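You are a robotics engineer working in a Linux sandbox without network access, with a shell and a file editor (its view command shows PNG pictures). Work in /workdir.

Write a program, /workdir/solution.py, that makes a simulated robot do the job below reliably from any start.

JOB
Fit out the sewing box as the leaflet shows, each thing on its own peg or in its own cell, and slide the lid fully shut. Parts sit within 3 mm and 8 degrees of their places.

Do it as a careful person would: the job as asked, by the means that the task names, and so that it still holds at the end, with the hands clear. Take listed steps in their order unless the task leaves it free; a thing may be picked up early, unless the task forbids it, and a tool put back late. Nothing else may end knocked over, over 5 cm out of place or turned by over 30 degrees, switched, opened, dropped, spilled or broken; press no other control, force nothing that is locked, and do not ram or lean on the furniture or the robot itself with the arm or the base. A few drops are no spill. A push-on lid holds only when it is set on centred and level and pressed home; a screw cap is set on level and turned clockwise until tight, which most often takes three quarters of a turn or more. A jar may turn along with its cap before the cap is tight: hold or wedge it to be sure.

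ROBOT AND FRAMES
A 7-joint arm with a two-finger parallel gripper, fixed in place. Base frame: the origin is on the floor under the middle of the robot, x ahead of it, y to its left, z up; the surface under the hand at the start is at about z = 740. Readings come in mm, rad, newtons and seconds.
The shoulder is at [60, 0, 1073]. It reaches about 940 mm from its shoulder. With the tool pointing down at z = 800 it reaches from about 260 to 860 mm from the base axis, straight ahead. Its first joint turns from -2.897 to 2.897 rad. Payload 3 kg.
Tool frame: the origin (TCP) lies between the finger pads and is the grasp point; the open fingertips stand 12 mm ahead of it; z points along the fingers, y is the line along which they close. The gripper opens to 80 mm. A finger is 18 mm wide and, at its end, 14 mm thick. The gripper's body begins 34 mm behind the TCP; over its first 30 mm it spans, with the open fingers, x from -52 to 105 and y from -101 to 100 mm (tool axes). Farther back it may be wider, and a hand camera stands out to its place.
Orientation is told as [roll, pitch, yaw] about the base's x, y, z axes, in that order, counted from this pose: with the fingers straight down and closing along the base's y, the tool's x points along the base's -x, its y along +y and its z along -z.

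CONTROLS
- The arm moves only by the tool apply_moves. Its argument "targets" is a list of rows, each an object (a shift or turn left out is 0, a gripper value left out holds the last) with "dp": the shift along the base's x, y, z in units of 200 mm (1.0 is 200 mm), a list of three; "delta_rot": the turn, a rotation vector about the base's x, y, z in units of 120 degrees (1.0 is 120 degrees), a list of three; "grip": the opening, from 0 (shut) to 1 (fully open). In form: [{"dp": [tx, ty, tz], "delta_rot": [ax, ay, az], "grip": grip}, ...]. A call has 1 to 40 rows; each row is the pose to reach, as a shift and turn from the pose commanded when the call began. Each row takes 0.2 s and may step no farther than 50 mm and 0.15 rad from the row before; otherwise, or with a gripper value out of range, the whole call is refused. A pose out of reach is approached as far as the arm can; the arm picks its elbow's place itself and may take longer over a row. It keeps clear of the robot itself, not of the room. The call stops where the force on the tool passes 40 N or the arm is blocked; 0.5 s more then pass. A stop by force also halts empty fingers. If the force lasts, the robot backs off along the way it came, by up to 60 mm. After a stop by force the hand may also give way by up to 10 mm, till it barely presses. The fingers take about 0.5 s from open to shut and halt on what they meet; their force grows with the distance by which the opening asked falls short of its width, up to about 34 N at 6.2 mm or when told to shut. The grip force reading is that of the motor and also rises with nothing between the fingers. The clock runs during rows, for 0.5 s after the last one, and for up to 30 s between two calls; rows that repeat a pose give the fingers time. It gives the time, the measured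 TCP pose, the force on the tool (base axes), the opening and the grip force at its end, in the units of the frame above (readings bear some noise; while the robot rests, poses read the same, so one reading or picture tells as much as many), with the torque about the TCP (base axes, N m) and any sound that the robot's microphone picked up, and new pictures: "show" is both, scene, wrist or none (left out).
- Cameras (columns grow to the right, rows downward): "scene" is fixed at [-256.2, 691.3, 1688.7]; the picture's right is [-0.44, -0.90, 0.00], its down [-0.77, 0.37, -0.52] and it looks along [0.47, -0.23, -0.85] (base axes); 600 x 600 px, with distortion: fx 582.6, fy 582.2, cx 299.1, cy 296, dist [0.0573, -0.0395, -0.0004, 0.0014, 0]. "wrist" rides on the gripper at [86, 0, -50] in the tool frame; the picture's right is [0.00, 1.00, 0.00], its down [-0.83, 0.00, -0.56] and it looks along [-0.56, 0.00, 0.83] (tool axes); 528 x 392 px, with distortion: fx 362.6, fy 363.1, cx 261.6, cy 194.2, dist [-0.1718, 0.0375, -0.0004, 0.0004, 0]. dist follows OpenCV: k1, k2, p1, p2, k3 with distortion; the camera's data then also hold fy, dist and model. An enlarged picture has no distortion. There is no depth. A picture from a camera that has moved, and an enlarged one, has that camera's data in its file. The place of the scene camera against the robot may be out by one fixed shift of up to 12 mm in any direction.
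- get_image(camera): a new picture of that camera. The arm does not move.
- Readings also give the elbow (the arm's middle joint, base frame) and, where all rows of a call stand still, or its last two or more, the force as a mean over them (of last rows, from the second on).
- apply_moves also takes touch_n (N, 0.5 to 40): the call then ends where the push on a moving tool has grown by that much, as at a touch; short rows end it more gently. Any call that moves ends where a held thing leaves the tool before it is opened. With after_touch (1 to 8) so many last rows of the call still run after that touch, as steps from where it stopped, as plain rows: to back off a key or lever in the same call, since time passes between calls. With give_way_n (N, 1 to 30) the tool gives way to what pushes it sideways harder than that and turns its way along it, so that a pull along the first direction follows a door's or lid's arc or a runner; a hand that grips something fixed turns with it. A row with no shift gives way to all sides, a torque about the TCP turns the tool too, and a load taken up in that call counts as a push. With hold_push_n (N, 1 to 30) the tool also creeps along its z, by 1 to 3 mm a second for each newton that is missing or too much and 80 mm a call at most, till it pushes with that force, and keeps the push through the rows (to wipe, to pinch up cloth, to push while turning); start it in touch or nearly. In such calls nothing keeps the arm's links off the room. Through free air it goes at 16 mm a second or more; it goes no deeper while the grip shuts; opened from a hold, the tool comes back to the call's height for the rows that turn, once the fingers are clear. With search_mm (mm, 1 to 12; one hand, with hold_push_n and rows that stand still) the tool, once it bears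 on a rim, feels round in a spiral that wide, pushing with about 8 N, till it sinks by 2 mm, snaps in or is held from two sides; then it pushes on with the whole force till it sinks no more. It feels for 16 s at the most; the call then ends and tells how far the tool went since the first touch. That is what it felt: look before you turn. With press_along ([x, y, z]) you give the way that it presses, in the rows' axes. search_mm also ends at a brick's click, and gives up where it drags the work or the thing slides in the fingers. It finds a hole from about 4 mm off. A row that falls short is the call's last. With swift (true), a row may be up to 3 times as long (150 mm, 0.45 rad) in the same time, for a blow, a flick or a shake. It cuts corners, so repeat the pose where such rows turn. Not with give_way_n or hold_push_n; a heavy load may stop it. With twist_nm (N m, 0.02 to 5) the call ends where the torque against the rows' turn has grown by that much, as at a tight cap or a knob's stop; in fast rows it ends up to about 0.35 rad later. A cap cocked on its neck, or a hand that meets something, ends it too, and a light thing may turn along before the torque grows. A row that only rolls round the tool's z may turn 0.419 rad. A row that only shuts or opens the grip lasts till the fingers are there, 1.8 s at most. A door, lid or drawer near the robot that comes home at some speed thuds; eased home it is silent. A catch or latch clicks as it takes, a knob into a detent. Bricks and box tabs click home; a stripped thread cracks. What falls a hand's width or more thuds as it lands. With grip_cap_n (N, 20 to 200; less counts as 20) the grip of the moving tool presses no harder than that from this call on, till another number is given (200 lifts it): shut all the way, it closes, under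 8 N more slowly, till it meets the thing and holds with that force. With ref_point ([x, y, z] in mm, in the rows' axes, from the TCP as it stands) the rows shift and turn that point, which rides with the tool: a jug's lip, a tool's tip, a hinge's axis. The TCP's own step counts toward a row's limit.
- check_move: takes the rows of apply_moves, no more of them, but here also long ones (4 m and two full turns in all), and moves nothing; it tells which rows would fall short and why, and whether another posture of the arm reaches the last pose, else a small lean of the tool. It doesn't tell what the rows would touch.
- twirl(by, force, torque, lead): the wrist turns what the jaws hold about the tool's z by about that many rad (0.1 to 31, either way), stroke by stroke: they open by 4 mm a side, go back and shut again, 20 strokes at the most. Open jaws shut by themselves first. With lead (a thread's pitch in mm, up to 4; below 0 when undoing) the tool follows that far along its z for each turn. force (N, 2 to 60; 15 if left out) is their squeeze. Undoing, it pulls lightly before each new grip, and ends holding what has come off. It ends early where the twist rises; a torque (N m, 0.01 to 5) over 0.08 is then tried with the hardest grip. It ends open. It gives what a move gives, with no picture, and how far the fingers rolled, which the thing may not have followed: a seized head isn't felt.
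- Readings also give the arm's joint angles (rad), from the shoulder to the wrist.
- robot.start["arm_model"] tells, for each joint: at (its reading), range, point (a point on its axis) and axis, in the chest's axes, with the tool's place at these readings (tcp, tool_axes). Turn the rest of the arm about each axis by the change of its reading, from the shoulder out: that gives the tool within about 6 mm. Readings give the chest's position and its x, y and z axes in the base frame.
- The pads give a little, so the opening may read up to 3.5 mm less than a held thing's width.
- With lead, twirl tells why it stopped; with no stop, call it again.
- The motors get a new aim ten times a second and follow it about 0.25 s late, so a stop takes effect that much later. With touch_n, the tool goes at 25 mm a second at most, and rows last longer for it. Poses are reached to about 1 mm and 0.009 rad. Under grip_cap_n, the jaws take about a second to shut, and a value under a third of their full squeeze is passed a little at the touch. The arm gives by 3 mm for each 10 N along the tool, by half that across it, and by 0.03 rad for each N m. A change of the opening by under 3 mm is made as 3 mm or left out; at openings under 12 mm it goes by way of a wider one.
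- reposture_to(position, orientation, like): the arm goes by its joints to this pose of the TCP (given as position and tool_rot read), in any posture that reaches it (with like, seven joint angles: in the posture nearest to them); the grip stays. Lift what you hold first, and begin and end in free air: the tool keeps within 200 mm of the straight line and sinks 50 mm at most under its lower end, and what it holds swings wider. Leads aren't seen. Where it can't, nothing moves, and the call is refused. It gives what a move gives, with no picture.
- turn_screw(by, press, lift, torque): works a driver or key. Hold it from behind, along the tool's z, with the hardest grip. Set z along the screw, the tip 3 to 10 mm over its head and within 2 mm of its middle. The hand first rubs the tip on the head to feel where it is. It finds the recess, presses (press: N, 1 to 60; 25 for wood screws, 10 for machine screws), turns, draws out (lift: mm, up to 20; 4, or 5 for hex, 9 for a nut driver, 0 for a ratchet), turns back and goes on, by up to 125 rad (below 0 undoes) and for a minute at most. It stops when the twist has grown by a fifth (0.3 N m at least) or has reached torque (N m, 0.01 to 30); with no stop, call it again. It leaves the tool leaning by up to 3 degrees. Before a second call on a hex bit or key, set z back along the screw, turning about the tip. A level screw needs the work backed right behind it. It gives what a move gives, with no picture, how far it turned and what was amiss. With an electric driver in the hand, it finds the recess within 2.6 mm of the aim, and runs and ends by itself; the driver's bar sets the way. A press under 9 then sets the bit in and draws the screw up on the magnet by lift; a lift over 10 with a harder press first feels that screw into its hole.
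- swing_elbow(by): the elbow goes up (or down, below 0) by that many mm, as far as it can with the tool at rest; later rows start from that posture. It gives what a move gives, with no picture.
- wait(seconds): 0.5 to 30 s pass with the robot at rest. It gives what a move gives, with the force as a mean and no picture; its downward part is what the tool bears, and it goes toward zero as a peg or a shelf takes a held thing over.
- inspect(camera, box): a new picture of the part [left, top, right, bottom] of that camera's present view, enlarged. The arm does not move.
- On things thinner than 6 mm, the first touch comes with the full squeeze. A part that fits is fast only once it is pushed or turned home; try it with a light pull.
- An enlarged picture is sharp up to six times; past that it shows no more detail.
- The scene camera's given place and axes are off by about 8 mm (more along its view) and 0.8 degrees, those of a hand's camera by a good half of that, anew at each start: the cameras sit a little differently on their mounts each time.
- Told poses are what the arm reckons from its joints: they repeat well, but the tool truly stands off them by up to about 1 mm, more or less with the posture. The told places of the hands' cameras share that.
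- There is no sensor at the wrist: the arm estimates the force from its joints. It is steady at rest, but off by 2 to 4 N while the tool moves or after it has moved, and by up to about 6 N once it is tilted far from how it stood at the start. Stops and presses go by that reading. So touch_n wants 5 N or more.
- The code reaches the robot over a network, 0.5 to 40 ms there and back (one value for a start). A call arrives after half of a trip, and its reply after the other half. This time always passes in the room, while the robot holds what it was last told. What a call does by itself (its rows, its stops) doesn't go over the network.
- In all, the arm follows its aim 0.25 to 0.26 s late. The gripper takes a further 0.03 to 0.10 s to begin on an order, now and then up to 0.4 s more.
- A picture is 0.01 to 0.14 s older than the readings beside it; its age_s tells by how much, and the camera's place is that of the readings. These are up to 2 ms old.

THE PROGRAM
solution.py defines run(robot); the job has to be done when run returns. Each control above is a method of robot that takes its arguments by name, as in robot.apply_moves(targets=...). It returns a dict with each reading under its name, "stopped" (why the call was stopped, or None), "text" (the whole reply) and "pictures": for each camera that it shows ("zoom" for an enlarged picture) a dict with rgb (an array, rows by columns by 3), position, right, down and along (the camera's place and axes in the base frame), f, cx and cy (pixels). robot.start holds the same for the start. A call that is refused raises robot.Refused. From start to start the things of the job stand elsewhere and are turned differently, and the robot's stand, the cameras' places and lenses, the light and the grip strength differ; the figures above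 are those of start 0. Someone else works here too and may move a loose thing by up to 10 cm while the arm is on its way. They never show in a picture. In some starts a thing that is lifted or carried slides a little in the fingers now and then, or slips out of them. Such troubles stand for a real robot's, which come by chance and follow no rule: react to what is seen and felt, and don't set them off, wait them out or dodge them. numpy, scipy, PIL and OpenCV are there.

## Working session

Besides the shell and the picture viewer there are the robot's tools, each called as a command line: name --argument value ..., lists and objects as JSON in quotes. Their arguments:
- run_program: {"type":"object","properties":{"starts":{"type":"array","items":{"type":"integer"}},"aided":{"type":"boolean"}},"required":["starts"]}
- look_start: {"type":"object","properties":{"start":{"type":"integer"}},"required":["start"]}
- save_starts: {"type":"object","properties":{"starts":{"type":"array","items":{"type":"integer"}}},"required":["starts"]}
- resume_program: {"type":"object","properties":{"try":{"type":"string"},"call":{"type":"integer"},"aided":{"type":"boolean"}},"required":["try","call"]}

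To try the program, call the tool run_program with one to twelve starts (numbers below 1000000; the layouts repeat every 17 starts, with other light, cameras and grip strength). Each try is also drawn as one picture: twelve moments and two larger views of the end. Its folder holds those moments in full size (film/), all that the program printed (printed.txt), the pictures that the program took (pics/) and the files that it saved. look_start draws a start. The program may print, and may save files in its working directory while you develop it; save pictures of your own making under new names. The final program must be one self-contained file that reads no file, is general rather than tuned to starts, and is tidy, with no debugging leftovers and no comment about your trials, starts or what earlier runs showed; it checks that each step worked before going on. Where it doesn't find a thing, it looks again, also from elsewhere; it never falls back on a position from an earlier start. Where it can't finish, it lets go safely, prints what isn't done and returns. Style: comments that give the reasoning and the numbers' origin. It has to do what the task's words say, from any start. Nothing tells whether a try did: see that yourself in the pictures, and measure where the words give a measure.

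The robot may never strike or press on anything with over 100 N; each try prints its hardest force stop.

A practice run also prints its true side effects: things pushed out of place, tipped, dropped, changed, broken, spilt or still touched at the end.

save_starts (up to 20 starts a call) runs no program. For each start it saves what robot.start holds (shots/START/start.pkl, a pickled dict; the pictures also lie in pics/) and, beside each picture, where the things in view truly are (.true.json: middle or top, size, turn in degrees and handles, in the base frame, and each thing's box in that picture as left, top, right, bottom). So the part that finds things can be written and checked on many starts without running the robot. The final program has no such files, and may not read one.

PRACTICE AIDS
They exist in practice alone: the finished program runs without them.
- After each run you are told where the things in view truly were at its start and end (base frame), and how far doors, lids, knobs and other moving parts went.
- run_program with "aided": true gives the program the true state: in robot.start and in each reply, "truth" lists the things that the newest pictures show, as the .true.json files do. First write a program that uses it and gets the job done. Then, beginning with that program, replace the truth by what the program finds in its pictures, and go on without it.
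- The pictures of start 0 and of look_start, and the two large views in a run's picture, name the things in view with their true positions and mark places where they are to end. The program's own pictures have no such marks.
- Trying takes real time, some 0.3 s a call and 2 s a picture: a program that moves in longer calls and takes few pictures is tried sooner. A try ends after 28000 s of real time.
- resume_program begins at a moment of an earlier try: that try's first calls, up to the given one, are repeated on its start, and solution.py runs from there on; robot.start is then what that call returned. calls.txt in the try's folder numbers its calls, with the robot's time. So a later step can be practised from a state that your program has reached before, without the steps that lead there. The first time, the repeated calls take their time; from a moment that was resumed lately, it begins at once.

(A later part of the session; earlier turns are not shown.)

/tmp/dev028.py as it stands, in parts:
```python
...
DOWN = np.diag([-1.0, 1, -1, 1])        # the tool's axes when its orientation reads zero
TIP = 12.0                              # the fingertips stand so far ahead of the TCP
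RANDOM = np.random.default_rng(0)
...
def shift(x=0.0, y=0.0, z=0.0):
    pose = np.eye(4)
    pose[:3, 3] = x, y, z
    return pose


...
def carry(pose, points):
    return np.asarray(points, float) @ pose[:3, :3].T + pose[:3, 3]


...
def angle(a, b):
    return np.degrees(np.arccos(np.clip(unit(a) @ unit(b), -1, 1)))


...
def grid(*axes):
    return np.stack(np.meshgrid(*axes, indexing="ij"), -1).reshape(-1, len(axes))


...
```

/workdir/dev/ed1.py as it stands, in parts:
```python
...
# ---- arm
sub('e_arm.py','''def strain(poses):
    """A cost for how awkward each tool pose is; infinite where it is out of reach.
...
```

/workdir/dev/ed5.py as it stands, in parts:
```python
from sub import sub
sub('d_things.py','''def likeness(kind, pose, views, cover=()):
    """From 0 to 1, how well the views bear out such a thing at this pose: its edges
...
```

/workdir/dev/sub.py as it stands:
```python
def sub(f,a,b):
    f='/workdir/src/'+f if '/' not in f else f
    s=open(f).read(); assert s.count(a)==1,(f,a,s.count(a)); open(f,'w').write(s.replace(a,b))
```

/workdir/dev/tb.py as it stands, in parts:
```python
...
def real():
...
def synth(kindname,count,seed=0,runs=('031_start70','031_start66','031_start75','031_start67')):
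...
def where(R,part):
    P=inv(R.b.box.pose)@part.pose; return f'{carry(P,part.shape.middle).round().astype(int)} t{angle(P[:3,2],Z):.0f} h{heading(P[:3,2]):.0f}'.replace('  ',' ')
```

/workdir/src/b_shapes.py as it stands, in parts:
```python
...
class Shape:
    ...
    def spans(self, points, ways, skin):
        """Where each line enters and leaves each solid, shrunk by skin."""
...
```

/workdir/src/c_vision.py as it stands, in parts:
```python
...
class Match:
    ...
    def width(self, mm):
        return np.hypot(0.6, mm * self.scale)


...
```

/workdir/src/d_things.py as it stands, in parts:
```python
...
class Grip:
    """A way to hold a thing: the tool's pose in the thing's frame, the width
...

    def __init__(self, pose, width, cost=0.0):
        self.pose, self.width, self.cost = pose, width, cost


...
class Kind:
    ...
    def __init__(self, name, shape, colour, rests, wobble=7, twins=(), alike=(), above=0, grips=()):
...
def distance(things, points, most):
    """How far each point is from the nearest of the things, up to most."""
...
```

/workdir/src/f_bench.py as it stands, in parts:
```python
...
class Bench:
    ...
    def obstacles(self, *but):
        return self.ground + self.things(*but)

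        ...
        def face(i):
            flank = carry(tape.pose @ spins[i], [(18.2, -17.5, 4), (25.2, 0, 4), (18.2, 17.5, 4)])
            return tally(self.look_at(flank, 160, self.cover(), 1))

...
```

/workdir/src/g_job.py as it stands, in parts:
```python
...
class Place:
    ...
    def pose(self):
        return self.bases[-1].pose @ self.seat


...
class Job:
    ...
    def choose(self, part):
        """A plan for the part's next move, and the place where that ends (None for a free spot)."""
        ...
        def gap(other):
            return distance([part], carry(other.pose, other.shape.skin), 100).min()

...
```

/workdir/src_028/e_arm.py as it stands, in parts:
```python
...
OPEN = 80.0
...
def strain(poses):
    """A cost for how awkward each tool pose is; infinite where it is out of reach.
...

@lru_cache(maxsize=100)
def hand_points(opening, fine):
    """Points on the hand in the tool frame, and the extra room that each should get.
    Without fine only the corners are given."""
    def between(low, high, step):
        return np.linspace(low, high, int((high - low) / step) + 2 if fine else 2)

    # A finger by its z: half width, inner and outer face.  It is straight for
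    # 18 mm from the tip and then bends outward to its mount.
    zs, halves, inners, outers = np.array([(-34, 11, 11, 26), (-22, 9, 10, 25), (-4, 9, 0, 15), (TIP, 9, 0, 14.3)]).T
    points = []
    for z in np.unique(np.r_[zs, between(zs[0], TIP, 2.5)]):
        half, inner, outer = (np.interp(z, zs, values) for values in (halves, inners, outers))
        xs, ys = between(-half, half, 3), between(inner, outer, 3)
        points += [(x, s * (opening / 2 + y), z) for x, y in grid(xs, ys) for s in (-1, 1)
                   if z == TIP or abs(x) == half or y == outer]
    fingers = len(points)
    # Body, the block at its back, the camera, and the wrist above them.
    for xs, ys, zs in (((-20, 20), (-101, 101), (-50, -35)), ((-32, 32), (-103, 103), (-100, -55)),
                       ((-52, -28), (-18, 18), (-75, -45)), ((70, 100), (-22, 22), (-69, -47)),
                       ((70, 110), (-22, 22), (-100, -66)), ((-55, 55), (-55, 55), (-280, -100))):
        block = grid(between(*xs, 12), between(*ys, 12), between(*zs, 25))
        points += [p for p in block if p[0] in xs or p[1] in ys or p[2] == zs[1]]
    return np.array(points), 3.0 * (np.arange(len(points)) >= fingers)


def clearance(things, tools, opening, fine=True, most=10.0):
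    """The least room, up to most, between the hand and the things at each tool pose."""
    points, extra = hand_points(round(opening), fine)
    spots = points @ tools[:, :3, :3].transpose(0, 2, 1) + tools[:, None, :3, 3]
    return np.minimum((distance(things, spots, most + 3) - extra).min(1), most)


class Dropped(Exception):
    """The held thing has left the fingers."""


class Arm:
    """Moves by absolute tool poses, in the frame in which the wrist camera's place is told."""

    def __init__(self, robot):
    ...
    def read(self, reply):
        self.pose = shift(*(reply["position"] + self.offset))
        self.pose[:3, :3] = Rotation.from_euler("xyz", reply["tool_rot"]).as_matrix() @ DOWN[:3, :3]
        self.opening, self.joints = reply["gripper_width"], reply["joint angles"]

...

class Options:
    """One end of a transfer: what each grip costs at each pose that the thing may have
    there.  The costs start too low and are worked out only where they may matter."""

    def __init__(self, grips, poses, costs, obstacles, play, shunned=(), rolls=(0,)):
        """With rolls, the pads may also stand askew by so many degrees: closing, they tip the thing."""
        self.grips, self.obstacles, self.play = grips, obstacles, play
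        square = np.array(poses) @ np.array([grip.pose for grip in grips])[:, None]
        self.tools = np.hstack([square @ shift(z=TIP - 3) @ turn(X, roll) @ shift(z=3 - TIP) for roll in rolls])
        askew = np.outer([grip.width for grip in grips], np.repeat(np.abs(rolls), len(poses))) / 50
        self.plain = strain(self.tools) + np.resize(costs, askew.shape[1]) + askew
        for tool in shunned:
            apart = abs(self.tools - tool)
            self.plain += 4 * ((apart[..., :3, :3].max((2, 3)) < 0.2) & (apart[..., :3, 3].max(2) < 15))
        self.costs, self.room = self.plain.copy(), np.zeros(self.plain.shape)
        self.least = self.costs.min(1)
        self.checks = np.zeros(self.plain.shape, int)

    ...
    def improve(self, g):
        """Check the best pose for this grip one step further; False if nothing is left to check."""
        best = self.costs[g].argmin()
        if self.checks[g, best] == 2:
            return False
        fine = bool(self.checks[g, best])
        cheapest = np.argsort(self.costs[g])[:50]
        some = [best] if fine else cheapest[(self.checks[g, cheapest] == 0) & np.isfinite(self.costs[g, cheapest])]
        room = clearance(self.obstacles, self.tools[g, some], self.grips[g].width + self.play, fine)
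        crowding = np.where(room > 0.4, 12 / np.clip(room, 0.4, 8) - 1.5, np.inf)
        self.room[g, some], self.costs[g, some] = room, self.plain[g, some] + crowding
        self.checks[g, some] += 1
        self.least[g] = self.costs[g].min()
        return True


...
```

```bash
cd /workdir && cp -r src src_031 && grep -l make_room runs/0[12]*/trace.txt | grep -v 028 | head; cd dev && cat > ed6.py <<'EOF'
from sub import sub
s=open('/workdir/src/e_arm.py').read()
a=s.index('@lru_cache(maxsize=100)\ndef hand_points'); b=s.index('class Dropped')
s=s[:a]+'''@lru_cache
def hand_points(fine):
    """Points on the shut hand in the tool frame, and how each moves as the opening grows.
    Without fine only the corners are given."""
    def between(low, high, step):
        return np.linspace(low, high, int((high - low) / step) + 2 if fine else 2)

    # A finger by its z: half width, inner and outer face.  It is straight for
    # 18 mm from the tip and then bends outward to its mount.
    zs, halves, inners, outers = np.array([(-34, 11, 11, 26), (-22, 9, 10, 25), (-4, 9, 0, 15), (TIP, 9, 0, 14.3)]).T
    points = []
    for z in np.unique(np.r_[zs, between(zs[0], TIP, 2.5)]):
        half, inner, outer = (np.interp(z, zs, values) for values in (halves, inners, outers))
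        xs, ys = between(-half, half, 3), between(inner, outer, 3)
        points += [(x, s * y, z, s / 2) for x, y in grid(xs, ys) for s in (-1, 1)
                   if z == TIP or abs(x) == half or y == outer]
    # Body, the block at its back, the camera, and the wrist above them.  A wall of the box, 8 mm thick,
    # must not fit between the points of the lowest ones.
    for xs, ys, zs in (((-20, 20), (-101, 101), (-50, -35)), ((-32, 32), (-103, 103), (-100, -55)),
                       ((-52, -28), (-18, 18), (-75, -45)), ((70, 100), (-22, 22), (-69, -47)),
                       ((70, 110), (-22, 22), (-100, -66)), ((-55, 55), (-55, 55), (-280, -100))):
        block = grid(between(*xs, 12), between(*ys, 7 if zs[1] > -50 else 12), between(*zs, 25))
        points += [(*p, 0) for p in block if p[0] in xs or p[1] in ys or p[2] == zs[1]]
    return np.array(points)[:, :3], np.outer(np.array(points)[:, 3], Y)


def clearance(things, tools, opening, fine=True, most=10.0):
    """The least room, up to most, between the hand and the things at each tool pose.  Behind
    the fingers the hand is known less well: there 3 mm, or most of a smaller gap, don't count."""
    points, moves = hand_points(fine)
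    points = points + np.multiply.outer(opening, moves)
    gaps = distance(things, points @ tools[:, :3, :3].transpose(0, 2, 1) + tools[:, None, :3, 3], most + 3)
    return np.minimum(np.where(moves.any(1), gaps, np.maximum(gaps - 3, 0.3 * gaps)).min(1), most)


def crowding(room):
    """A cost for having so little room; infinite under 0.4 mm."""
    return np.where(room > 0.4, 12 / np.clip(room, 0.4, 8) - 1.5, np.inf)


'''+s[b:]
s+='''

def pads_on(part, tools):
    """What the pads would close on at each tool pose, by lines drawn from one to the other: how far the part
    reaches to either side, how thick it is well inside the pads, and a cost.  That grows where
    the part stands askew, is thicker beyond the pads than inside them, or is barely reached."""
    xs, zs = np.array([-10.5, -9, -6.5, -3.5, 0, 3.5, 6.5, 9, 10.5]), TIP - np.array([-1.5, 0, 2.5, 5.5, 9, 13, 17])
    local, spots = inv(part.pose) @ tools, grid(xs, [0], zs)
    points = spots @ local[:, :3, :3].transpose(0, 2, 1) + local[:, None, :3, 3]
    enter, leave = part.shape.spans(points.reshape(-1, 3), np.repeat(local[:, :3, 1], len(spots), axis=0), 0)
    left, right = (np.where(leave > enter, side, -99).max(1).reshape(-1, len(xs), len(zs)) for side in (-enter, leave))
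    thick = np.maximum(left + right, 0)
    beyond, inside, deep = (thick[:, i:len(xs) - i, i:].max((1, 2)) for i in (0, 2, 3))
    left, right = left[:, 1:-1, 1:].max((1, 2)), right[:, 1:-1, 1:].max((1, 2))
    lever = norm((tools[:, :3, 3] + 7 * tools[:, :3, 2] - part.middle)[:, :2], axis=1)
    costs = (left + right - inside) / 2 + 2 * (beyond - inside) + 3 * (1 - deep / np.maximum(inside, 4)) + lever / 6
    return left, right, inside, np.where((inside > 4) & (left + right < OPEN - 8) & (costs < 12), costs, np.inf)


def find_grip(part, obstacles, shunned, roam=0):
    """A grip on a part in a tight spot, where none of its usual ones fits, by shrinking random search among
    all poses of the hand; None if there is none.  With roam the part may be thought dragged by
    about that far first.  Gives the grip and that way."""
    reach, skin = min(part.shape.radius, 30), carry(part.pose, part.shape.skin)
    least_gap = min(0, distance(obstacles, skin, 1).min()) - 0.5
    # A trial is the fingertips' place from the part's middle, the hand's heading, tilt and roll, and the way.
    sizes = np.array([reach / 2, reach / 2, reach / 2, 400, 22, 10, roam, roam])
    trials = RANDOM.normal(size=(16000, 8)) * sizes
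    for shrink in 0.75 ** np.arange(8):
        tools = np.tile(shift(*part.middle), (len(trials), 1, 1))
        tools[:, :3, :3] = Rotation.from_euler("ZYX", trials[:, 3:6], degrees=True).as_matrix()
        tools[:, :3, 3] += trials[:, :3]
        tools = tools @ DOWN @ shift(z=-TIP)
        left, right, inside, costs = pads_on(part, tools)
        tools[:, :3, 3] += tools[:, :3, 1] * (right - left)[:, None] / 2
        ways, moved, rooms = np.c_[trials[:, 6:], 0 * left], tools.copy(), 0 * left
        moved[:, :3, 3] += ways
        costs += strain(moved) + repeats(moved, shunned) + norm(ways, axis=1) / 5
        for some in np.array_split(np.argsort(costs)[:min(4000, np.isfinite(costs).sum())], 8):
            if len(some):
                path = skin + np.linspace(0.25, 1, 4)[:, None, None, None] * ways[some, None]
                free = distance(obstacles, path, 1).min((0, 2)) > least_gap
                rooms[some] = np.where(free, clearance(obstacles, moved[some], (left + right)[some] + PLAY, most=4), -99)
        # Poses with too little room are kept in the search: the less they lack, the better.
        costs += np.where(rooms == 0, np.inf, np.minimum(crowding(rooms), 30) + 10 * np.maximum(0.4 - rooms, 0))
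        best = np.argsort(costs)[:60]
        steps = RANDOM.normal(size=(12, len(best), 8)) * np.minimum(sizes, (4, 4, 4, 12, 12, 6, 4, 4)) * shrink
        trials = np.vstack([trials[best], *(trials[best] + steps * (RANDOM.random(steps.shape) < 0.6))])
    i = best[0]
    if np.isinf(costs[i] + crowding(rooms[i])):
        return None, ways[i]
    return Grip(inv(part.pose) @ tools[i], left[i] + right[i], costs[i], least=0.4 * inside[i]), ways[i]
'''
open('/workdir/src/e_arm.py','w').write(s)
sub('e_arm.py','''        crowding = np.where(room > 0.4, 12 / np.clip(room, 0.4, 8) - 1.5, np.inf)
        self.room[g, some], self.costs[g, some] = room, self.plain[g, some] + crowding
''','''        self.room[g, some], self.costs[g, some] = room, self.plain[g, some] + crowding(room)
''')
sub('e_arm.py','''        self.plain = strain(self.tools) + np.resize(costs, askew.shape[1]) + askew
        for tool in shunned:
            apart = abs(self.tools - tool)
            self.plain += 4 * ((apart[..., :3, :3].max((2, 3)) < 0.2) & (apart[..., :3, 3].max(2) < 15))
''','''        self.plain = strain(self.tools) + repeats(self.tools, shunned) + np.resize(costs, askew.shape[1]) + askew
''')
sub('e_arm.py','''class Options:
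''','''PLAY = 6.0      # the pads need 3 mm each to come down beside a thing


def repeats(tools, shunned):
    """A cost for each tool pose that is much like ones that have failed."""
    gaps = [abs(tools - tool) for tool in shunned]
    return sum(4 * ((gap[..., :3, :3].max((-2, -1)) < 0.2) & (gap[..., :3, 3].max(-1) < 15)) for gap in gaps)


class Options:
''')
sub('d_things.py','''    def __init__(self, pose, width, cost=0.0):
        self.pose, self.width, self.cost = pose, width, cost
''','''    def __init__(self, pose, width, cost=0.0, least=None):
        self.pose, self.width, self.cost = pose, width, cost
        # The pads give, so the opening reads up to 3.5 mm under the width.
        self.least = max(1, width - 4.5) if least is None else least
''')
EOF
python3 ed6.py; cat > z5.py <<'EOF'
from tb import *
import sys
gen=real() if sys.argv[1]=='real' else synth(sys.argv[1],int(sys.argv[2]))
for name,R,part in gen:
    t=time.time(); ch=R.job.choose(part)[0].cost; t1=time.time(); o=f'{name} {part.kind.name[:3]} {where(R,part)} old {ch:.0f}'
    if ch>25:
      for roam in (0,15):
        g,way=find_grip(part,R.b.obstacles(part),[],roam)
        if g:
            T=inv(R.b.box.pose)@part.pose@g.pose
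            o+=f" | r{roam} c{g.cost:.0f} w{g.width:.0f} pinch {pads_on(part,(part.pose@g.pose)[None])[3][0]:.0f} tilt {angle(T[:3,2],-Z):.0f} way {(way@R.b.box.pose[:3,:3])[:2].round().astype(int) if roam else ''}"
            if g.cost<25: break
        else: o+=' | none'
    print(o,f'{time.time()-t1:.0f}s',flush=True)
EOF
OMP_NUM_THREADS=1 timeout 570 python3 z5.py real
```

```text
runs/017_start43/trace.txt
runs/019_start48/trace.txt
runs/019_start50/trace.txt
runs/026_start50/trace.txt
34:35 pin [58 52 30] t42 h168 old inf | r0 c4 w30 pinch 3 tilt 9 way  20s
34:44 ora [-22 32 26] t52 h-171 old inf | r0 c6 w42 pinch 1 tilt 3 way  25s
34:71 pur [94 34 44] t61 h86 old 13 0s
34:202 bob [ 92 -36 11] t0 h-124 old inf | none | r15 c9 w20 pinch 4 tilt 7 way [-13   9] 51s
36:37 pin [114 -5 67] t0 h107 old 12 0s
36:46 ora [17 45 19] t90 h-58 old inf | r0 c13 w33 pinch 4 tilt 3 way  27s
36:53 gre [-20 35 18] t90 h-175 old inf | r0 c14 w36 pinch 4 tilt 6 way  25s
36:64 pur [57 53 30] t39 h174 old inf | r0 c8 w30 pinch 3 tilt 9 way  19s
36:123 bob [-98 -10 11] t0 h-147 old inf | none | r15 c25 w20 pinch 4 tilt 0 way [  2 -12] 53s
38:39 pin [-54 32 23] t0 h142 old 14 0s
41:37 pin [-19 50 30] t62 h27 old inf | r0 c10 w37 pinch 4 tilt 24 way  13s
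41:44 ora [ 66 -50 18] t90 h104 old inf | none | r15 c8 w26 pinch 2 tilt 6 way [-20   6] 41s
41:51 gre [117 21 66] t0 h-116 old 5 0s
41:150 pur [60 39 18] t90 h106 old inf | r0 c26 w27 pinch 9 tilt 13 way  | r15 c19 w25 pinch 7 tilt 12 way [-10   7] 37s
41:208 bob [ 1 -54 30] t0 h-146 old inf | r0 c16 w19 pinch 3 tilt 15 way  20s
41:245 bob [ 26 -52 33] t90 h3 old 21 0s
43:35 pin [-61 41 23] t0 h151 old 15 0s
43:46 ora [82 -4 23] t0 h168 old 21 0s
43:66 gre [94 50 48] t37 h32 old 12 0s
43:112 bob [ 23 -23 33] t90 h-107 old 13 0s
49:35 pin [49 49 43] t35 h42 old 20 0s
49:79 bob [ 71 -50 11] t0 h-156 old inf | r0 c14 w18 pinch 5 tilt 4 way  25s
49:86 bob [ 93 -53 16] t23 h13 old inf | none | r15 c10 w20 pinch 1 tilt 0 way [ 0 28] 52s
```

```bash
cd /workdir && wc -l src/*.py && cat src/a_head.py && cat src/e_arm.py
```

```text
    88 src/a_head.py
   283 src/b_shapes.py
   335 src/c_vision.py
   426 src/d_things.py
   316 src/e_arm.py
   373 src/f_bench.py
   613 src/g_job.py
  2434 total
"""Fit out the sewing box as its leaflet shows and slide the lid shut.

Every thing is known by its shape.  The wrist camera is first calibrated on
the box; then each part is found by colour and outline, taken, measured again
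in the fingers, and set in.  A part that lies on its side or too far out is
first stood up on a free spot of the board.  After each step a new picture has
to show the part in its place, or the step is done again.

Lengths are in mm and poses are 4 x 4 matrices.  Sizes are those of the kit's
parts, measured in enlarged pictures.
"""
import contextlib
import itertools
from functools import cached_property, lru_cache

import cv2
import numpy as np
from numpy.linalg import inv, norm
from scipy.spatial.transform import Rotation

X, Y, Z = np.eye(3)
DOWN = np.diag([-1.0, 1, -1, 1])        # the tool's axes when its orientation reads zero
TIP = 12.0                              # the fingertips stand so far ahead of the TCP
RANDOM = np.random.default_rng(0)


# ---------------------------------------------------------------- geometry

def shift(x=0.0, y=0.0, z=0.0):
    pose = np.eye(4)
    pose[:3, 3] = x, y, z
    return pose


def turn(axis, degrees):
    pose = np.eye(4)
    pose[:3, :3] = Rotation.from_rotvec(np.radians(degrees) * axis).as_matrix()
    return pose


def frame(x_axis, y_axis, z_axis, origin):
    """A pose from its axes, which are squared up as they may be rounded."""
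    pose = shift(*origin)
    pose[:3, :3] = Rotation.from_matrix(np.c_[x_axis, y_axis, z_axis]).as_matrix()
    return pose


def carry(pose, points):
    return np.asarray(points, float) @ pose[:3, :3].T + pose[:3, 3]


def nudge(pose, step, about):
    """The pose shifted by step[:3] and turned by step[3:] (rad) about a point."""
    move = np.eye(4)
    move[:3, :3] = Rotation.from_rotvec(step[3:]).as_matrix()
    move[:3, 3] = about + step[:3] - move[:3, :3] @ about
    return move @ pose


def unit(v):
    v = np.asarray(v, float)
    return v / (norm(v, axis=-1, keepdims=True) + 1e-12)


def rotvec(start, end):
    return Rotation.from_matrix(end[:3, :3] @ start[:3, :3].T).as_rotvec()


def angle(a, b):
    return np.degrees(np.arccos(np.clip(unit(a) @ unit(b), -1, 1)))


def heading(v):
    return np.degrees(np.arctan2(v[1], v[0]))


def wrap(degrees):
    return (degrees + 180) % 360 - 180


def ramp(values, zero, one):
    return np.clip((values - zero) / (one - zero), 0, 1)


def grid(*axes):
    return np.stack(np.meshgrid(*axes, indexing="ij"), -1).reshape(-1, len(axes))


# --------------------------------------------------------------------- arm

SHOULDER = np.array([60.0, 0.0, 1073.0])
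OPEN = 80.0


def twist(poses):
    """The tool's turn about the upright (degrees), its lean left aside."""
    r = poses[..., :3, :3] @ DOWN[:3, :3]
    return np.degrees(np.arctan2(r[..., 1, 0] - r[..., 0, 1], r[..., 0, 0] + r[..., 1, 1]))


def bearing(points):
    return np.degrees(np.arctan2(points[..., 1], points[..., 0] - SHOULDER[0]))


def spin(poses):
    """How far the last joint is from the middle of its range, which spans 164 degrees each way."""
    return wrap(twist(poses) - bearing(poses[..., :3, 3]) - 45)


def span(points):
    """How far out the points are from the first joint's axis."""
    return norm((points - SHOULDER)[..., :2], axis=-1)


def strain(poses):
    """A cost for how awkward each tool pose is; infinite where it is out of reach.

    By the arm's model the wrist's centre lies 207 mm behind the TCP and 88 mm toward the
    shoulder.  Upper arm (327 mm) and forearm (393 mm) keep it 205 to 719 mm from the shoulder.
    The wrist bends back by 33 degrees at most, and near straight the arm may wind it round.
    """
    def arccos(values):
        return np.degrees(np.arccos(np.clip(values, -1, 1)))

    ahead = poses[..., :3, 2]
    wrist = poses[..., :3, 3] - 207 * ahead - SHOULDER
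    wrist = wrist - 88 * unit(wrist - (wrist * ahead).sum(-1, keepdims=True) * ahead)
    reach, outward = norm(wrist, axis=-1), unit(wrist * (1, 1, 0))
    # Angles from straight up; the forearm's own axis lies 12 degrees off the line from elbow to wrist.
    forearm = arccos(wrist[..., 2] / reach) + arccos((393 ** 2 + reach ** 2 - 327 ** 2) / (786 * reach)) + 12
    bend = 180 - np.degrees(np.arctan2((ahead * outward).sum(-1), -ahead[..., 2])) - forearm
    tilt, roll, turned = arccos(-ahead[..., 2]), arccos(poses[..., 2, 1]) - 90, abs(spin(poses))
    cost = (tilt / 25) ** 2 + (roll / 12) ** 2 + 4 * (
        ramp(reach, 665, 710) + ramp(reach, 275, 220) + ramp(turned, 110, 150) + ramp(bend, 10, -25))
    return np.where((reach > 710) | (reach < 220) | (turned > 150) | (tilt > 58) | (bend < -30), np.inf, cost)


def route(start, end, stride, least_span=0):
    """Poses on the way to end, at most stride mm and 0.13 rad apart: straight, but bowed out round
    the robot to the least span.  The hand turns that way round which keeps the last joint in its range."""
    leans = [rotvec(turn(Z, twist(pose)) @ DOWN, pose) for pose in (start, end)]
    count = 1
    while True:
        poses = [start]
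        for t in np.arange(1, count + 1) / count:
            point = (1 - t) * start[:3, 3] + t * end[:3, 3]
            point += unit((point - SHOULDER) * (1, 1, 0)) * max(0, least_span - span(point))
            upright = turn(Z, bearing(point) + 45 + (1 - t) * spin(start) + t * spin(end)) @ DOWN
            poses.append(nudge(upright, np.r_[point, (1 - t) * leans[0] + t * leans[1]], np.zeros(3)))
        excess = max(max(norm((b - a)[:3, 3]) / stride, norm(rotvec(a, b)) / 0.13)
                     for a, b in itertools.pairwise(poses))
        if excess <= 1:
            return poses[1:]
        count = int(count * excess) + 1


def raised(pose, z):
    """The pose lifted to at least that height."""
    return shift(z=max(0.0, z - pose[2, 3])) @ pose


@lru_cache
def hand_points(fine):
    """Points on the shut hand in the tool frame, and how each moves as the opening grows.
    Without fine only the corners are given."""
    def between(low, high, step):
        return np.linspace(low, high, int((high - low) / step) + 2 if fine else 2)

    # A finger by its z: half width, inner and outer face.  It is straight for
    # 18 mm from the tip and then bends outward to its mount.
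    zs, halves, inners, outers = np.array([(-34, 11, 11, 26), (-22, 9, 10, 25), (-4, 9, 0, 15), (TIP, 9, 0, 14.3)]).T
    points = []
    for z in np.unique(np.r_[zs, between(zs[0], TIP, 2.5)]):
        half, inner, outer = (np.interp(z, zs, values) for values in (halves, inners, outers))
        xs, ys = between(-half, half, 3), between(inner, outer, 3)
        points += [(x, s * y, z, s / 2) for x, y in grid(xs, ys) for s in (-1, 1)
                   if z == TIP or abs(x) == half or y == outer]
    # Body, the block at its back, the camera, and the wrist above them.  A wall of the box, 8 mm thick,
    # must not fit between the points of the lowest ones.
    for xs, ys, zs in (((-20, 20), (-101, 101), (-50, -35)), ((-32, 32), (-103, 103), (-100, -55)),
                       ((-52, -28), (-18, 18), (-75, -45)), ((70, 100), (-22, 22), (-69, -47)),
                       ((70, 110), (-22, 22), (-100, -66)), ((-55, 55), (-55, 55), (-280, -100))):
        block = grid(between(*xs, 12), between(*ys, 7 if zs[1] > -50 else 12), between(*zs, 25))
        points += [(*p, 0) for p in block if p[0] in xs or p[1] in ys or p[2] == zs[1]]
    return np.array(points)[:, :3], np.outer(np.array(points)[:, 3], Y)


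def clearance(things, tools, opening, fine=True, most=10.0):
    """The least room, up to most, between the hand and the things at each tool pose.  Behind
    the fingers the hand is known less well: there 3 mm, or most of a smaller gap, don't count."""
    points, moves = hand_points(fine)
    points = points + np.multiply.outer(opening, moves)
    gaps = distance(things, points @ tools[:, :3, :3].transpose(0, 2, 1) + tools[:, None, :3, 3], most + 3)
    return np.minimum(np.where(moves.any(1), gaps, np.maximum(gaps - 3, 0.3 * gaps)).min(1), most)


def crowding(room):
    """A cost for having so little room; infinite under 0.4 mm."""
    return np.where(room > 0.4, 12 / np.clip(room, 0.4, 8) - 1.5, np.inf)


class Dropped(Exception):
    """The held thing has left the fingers."""


class Arm:
    """Moves by absolute tool poses, in the frame in which the wrist camera's place is told."""

    def __init__(self, robot):
        self.robot = robot
        camera_says = told_pose(robot.start["pictures"]["wrist"]) @ inv(MOUNT)
        self.offset = camera_says[:3, 3] - robot.start["position"]
        self.read(robot.start)
        self.aim = self.pose
        self.load = 0.0         # the opening read as the held thing was gripped; 0 with empty fingers
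        self.stalled = False    # whether the joints couldn't follow a move

    def read(self, reply):
        self.pose = shift(*(reply["position"] + self.offset))
        self.pose[:3, :3] = Rotation.from_euler("xyz", reply["tool_rot"]).as_matrix() @ DOWN[:3, :3]
        self.opening, self.joints = reply["gripper_width"], reply["joint angles"]

    def rows(self, poses):
        return [{"dp": list((pose[:3, 3] - self.aim[:3, 3]) / 200),
                 "delta_rot": list(rotvec(self.aim, pose) / np.radians(120))} for pose in poses]

    def follow(self, poses, opening=None, **options):
        """Go through the poses; tells whether the last one was reached without a stop."""
        while poses:
            # A row tells its turn from where the call began, so keep that under half a turn.
            count = next((i for i, p in enumerate(poses[:40]) if norm(rotvec(self.aim, p)) > 2.8), 40)
            leg, poses = poses[:count], poses[count:]
            grip = {} if opening is None else {"grip": min(opening / OPEN, 1.0)}
            reply = self.robot.apply_moves(targets=[row | grip for row in self.rows(leg)], **options)
            self.read(reply)
            if self.load and self.opening < max(0.8, self.load / 2):
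                self.aim = self.pose
                raise Dropped
            miss = np.r_[self.pose[:3, 3] - leg[-1][:3, 3], rotvec(leg[-1], self.pose)]
            if reply["stopped"] or norm(miss[:3]) > 2.5 or norm(miss[3:]) > 0.025:
                self.aim = self.pose
                self.stalled |= "out of reach" in reply["text"] or "blocked" in str(reply["stopped"])
                return False
            # The next rows count from the pose commanded, which the readings only
            # scatter round: follow them slowly.
            self.aim = nudge(leg[-1], 0.25 * miss, leg[-1][:3, 3])
        return True

    def go(self, pose, stride=20):
        return self.follow(route(self.aim, pose, stride))

    def feel(self, pose, slow=15, touch=7):
        """Go there unless something is touched; the last slow mm at 10 mm/s,
        since the arm runs on for a quarter of a second after a touch."""
        way = self.aim[:3, 3] - pose[:3, 3]
        near = shift(*(unit(way) * slow)) @ pose
        poses = route(self.aim, near, 5) + route(near, pose, 2) if norm(way) > slow else route(self.aim, pose, 2)
        return self.follow(poses, touch_n=touch)

    def rise(self, mm):
        """Straight up, gently at first."""
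        start = shift(z=min(mm, 12)) @ self.aim
        return self.follow(route(self.aim, start, 5) + route(start, shift(z=mm) @ self.aim, 20))

    def grip(self, opening):
        self.load = 0.0
        self.read(self.robot.apply_moves(targets=[{"grip": min(opening / OPEN, 1.0)}]))

    def change_posture(self, control, **arguments):
        with contextlib.suppress(self.robot.Refused):
            self.read(control(**arguments))
        self.aim = self.pose

    def swing_elbow(self, mm):
        self.change_posture(self.robot.swing_elbow, by=mm)

    def unwind(self):
        """The arm picks its own posture and can wind its 3rd and 5th joints up toward their ends,
        where no pose is reached any more.  Then go high over everything and back to the first posture."""
        if self.stalled or abs(self.joints[2]) > 1.7 or abs(self.joints[4]) > 2.1:
            start = self.robot.start
            for _ in range(int(TABLE + 340 - self.aim[2, 3]) // 40):
                self.follow([shift(z=40) @ self.aim])
            self.change_posture(self.robot.reposture_to, position=start["position"],
                                orientation=start["tool_rot"], like=start["joint angles"])
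            self.stalled = False


# ---------------------------------------------------------------- planning

PLAY = 6.0      # the pads need 3 mm each to come down beside a thing


def repeats(tools, shunned):
    """A cost for each tool pose that is much like ones that have failed."""
    gaps = [abs(tools - tool) for tool in shunned]
    return sum(4 * ((gap[..., :3, :3].max((-2, -1)) < 0.2) & (gap[..., :3, 3].max(-1) < 15)) for gap in gaps)


class Options:
    """One end of a transfer: what each grip costs at each pose that the thing may have
    there.  The costs start too low and are worked out only where they may matter."""

    def __init__(self, grips, poses, costs, obstacles, play, shunned=(), rolls=(0,)):
        """With rolls, the pads may also stand askew by so many degrees: closing, they tip the thing."""
        self.grips, self.obstacles, self.play = grips, obstacles, play
        square = np.array(poses) @ np.array([grip.pose for grip in grips])[:, None]
        self.tools = np.hstack([square @ shift(z=TIP - 3) @ turn(X, roll) @ shift(z=3 - TIP) for roll in rolls])
        askew = np.outer([grip.width for grip in grips], np.repeat(np.abs(rolls), len(poses))) / 50
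        self.plain = strain(self.tools) + repeats(self.tools, shunned) + np.resize(costs, askew.shape[1]) + askew
        self.costs, self.room = self.plain.copy(), np.zeros(self.plain.shape)
        self.least = self.costs.min(1)
        self.checks = np.zeros(self.plain.shape, int)

    def prefer(self, tool):
        """Charge for turning the hand away from this pose."""
        self.plain += abs(spin(self.tools) - spin(tool)) / 15
        self.costs = self.plain.copy()

    def improve(self, g):
        """Check the best pose for this grip one step further; False if nothing is left to check."""
        best = self.costs[g].argmin()
        if self.checks[g, best] == 2:
            return False
        fine = bool(self.checks[g, best])
        cheapest = np.argsort(self.costs[g])[:50]
        some = [best] if fine else cheapest[(self.checks[g, cheapest] == 0) & np.isfinite(self.costs[g, cheapest])]
        room = clearance(self.obstacles, self.tools[g, some], self.grips[g].width + self.play, fine)
        self.room[g, some], self.costs[g, some] = room, self.plain[g, some] + crowding(room)
        self.checks[g, some] += 1
        self.least[g] = self.costs[g].min()
        return True


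class Plan:
    """The cheapest grip that suits all ends; for each end the index of the thing's
    pose, the tool's pose and the room round the hand.  Its cost is infinite if none does."""

    def __init__(self, *ends):
        grips = ends[0].grips
        own = np.array([grip.cost for grip in grips])
        while True:
            totals = own + sum(end.least for end in ends)
            g = totals.argmin()
            if np.isinf(totals[g]) or not any(end.improve(g) for end in ends):
                break
        self.cost, self.grip = totals[g], grips[g]
        self.picks = [end.costs[g].argmin() for end in ends]
        self.tools = [end.tools[g, i] for end, i in zip(ends, self.picks)]
        self.rooms = [end.room[g, i] for end, i in zip(ends, self.picks)]




def pads_on(part, tools):
    """What the pads would close on at each tool pose, by lines drawn from one to the other: how far the part
    reaches to either side, how thick it is well inside the pads, and a cost.  That grows where
    the part stands askew, is thicker beyond the pads than inside them, or is barely reached."""
    xs, zs = np.array([-10.5, -9, -6.5, -3.5, 0, 3.5, 6.5, 9, 10.5]), TIP - np.array([-1.5, 0, 2.5, 5.5, 9, 13, 17])
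    local, spots = inv(part.pose) @ tools, grid(xs, [0], zs)
    points = spots @ local[:, :3, :3].transpose(0, 2, 1) + local[:, None, :3, 3]
    enter, leave = part.shape.spans(points.reshape(-1, 3), np.repeat(local[:, :3, 1], len(spots), axis=0), 0)
    left, right = (np.where(leave > enter, side, -99).max(1).reshape(-1, len(xs), len(zs)) for side in (-enter, leave))
    thick = np.maximum(left + right, 0)
    beyond, inside, deep = (thick[:, i:len(xs) - i, i:].max((1, 2)) for i in (0, 2, 3))
    left, right = left[:, 1:-1, 1:].max((1, 2)), right[:, 1:-1, 1:].max((1, 2))
    lever = norm((tools[:, :3, 3] + 7 * tools[:, :3, 2] - part.middle)[:, :2], axis=1)
    costs = (left + right - inside) / 2 + 2 * (beyond - inside) + 3 * (1 - deep / np.maximum(inside, 4)) + lever / 6
    return left, right, inside, np.where((inside > 4) & (left + right < OPEN - 8) & (costs < 12), costs, np.inf)


def find_grip(part, obstacles, shunned, roam=0):
    """A grip on a part in a tight spot, where none of its usual ones fits, by shrinking random search among
    all poses of the hand; None if there is none.  With roam the part may be thought dragged by
    about that far first.  Gives the grip and that way."""
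    reach, skin = min(part.shape.radius, 30), carry(part.pose, part.shape.skin)
    least_gap = min(0, distance(obstacles, skin, 1).min()) - 0.5
    # A trial is the fingertips' place from the part's middle, the hand's heading, tilt and roll, and the way.
    sizes = np.array([reach / 2, reach / 2, reach / 2, 400, 22, 10, roam, roam])
    trials = RANDOM.normal(size=(16000, 8)) * sizes
    for shrink in 0.75 ** np.arange(8):
        tools = np.tile(shift(*part.middle), (len(trials), 1, 1))
        tools[:, :3, :3] = Rotation.from_euler("ZYX", trials[:, 3:6], degrees=True).as_matrix()
        tools[:, :3, 3] += trials[:, :3]
        tools = tools @ DOWN @ shift(z=-TIP)
        left, right, inside, costs = pads_on(part, tools)
        tools[:, :3, 3] += tools[:, :3, 1] * (right - left)[:, None] / 2
        ways, moved, rooms = np.c_[trials[:, 6:], 0 * left], tools.copy(), 0 * left
        moved[:, :3, 3] += ways
        costs += strain(moved) + repeats(moved, shunned) + norm(ways, axis=1) / 5
        for some in np.array_split(np.argsort(costs)[:min(4000, np.isfinite(costs).sum())], 8):
            if len(some):
                path = skin + np.linspace(0.25, 1, 4)[:, None, None, None] * ways[some, None]
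                free = distance(obstacles, path, 1).min((0, 2)) > least_gap
                rooms[some] = np.where(free, clearance(obstacles, moved[some], (left + right)[some] + PLAY, most=4), -99)
        # Poses with too little room are kept in the search: the less they lack, the better.
        costs += np.where(rooms == 0, np.inf, np.minimum(crowding(rooms), 30) + 10 * np.maximum(0.4 - rooms, 0))
        best = np.argsort(costs)[:60]
        steps = RANDOM.normal(size=(12, len(best), 8)) * np.minimum(sizes, (4, 4, 4, 12, 12, 6, 4, 4)) * shrink
        trials = np.vstack([trials[best], *(trials[best] + steps * (RANDOM.random(steps.shape) < 0.6))])
    i = best[0]
    if np.isinf(costs[i] + crowding(rooms[i])):
        return None, ways[i]
    return Grip(inv(part.pose) @ tools[i], left[i] + right[i], costs[i], least=0.4 * inside[i]), ways[i]
```

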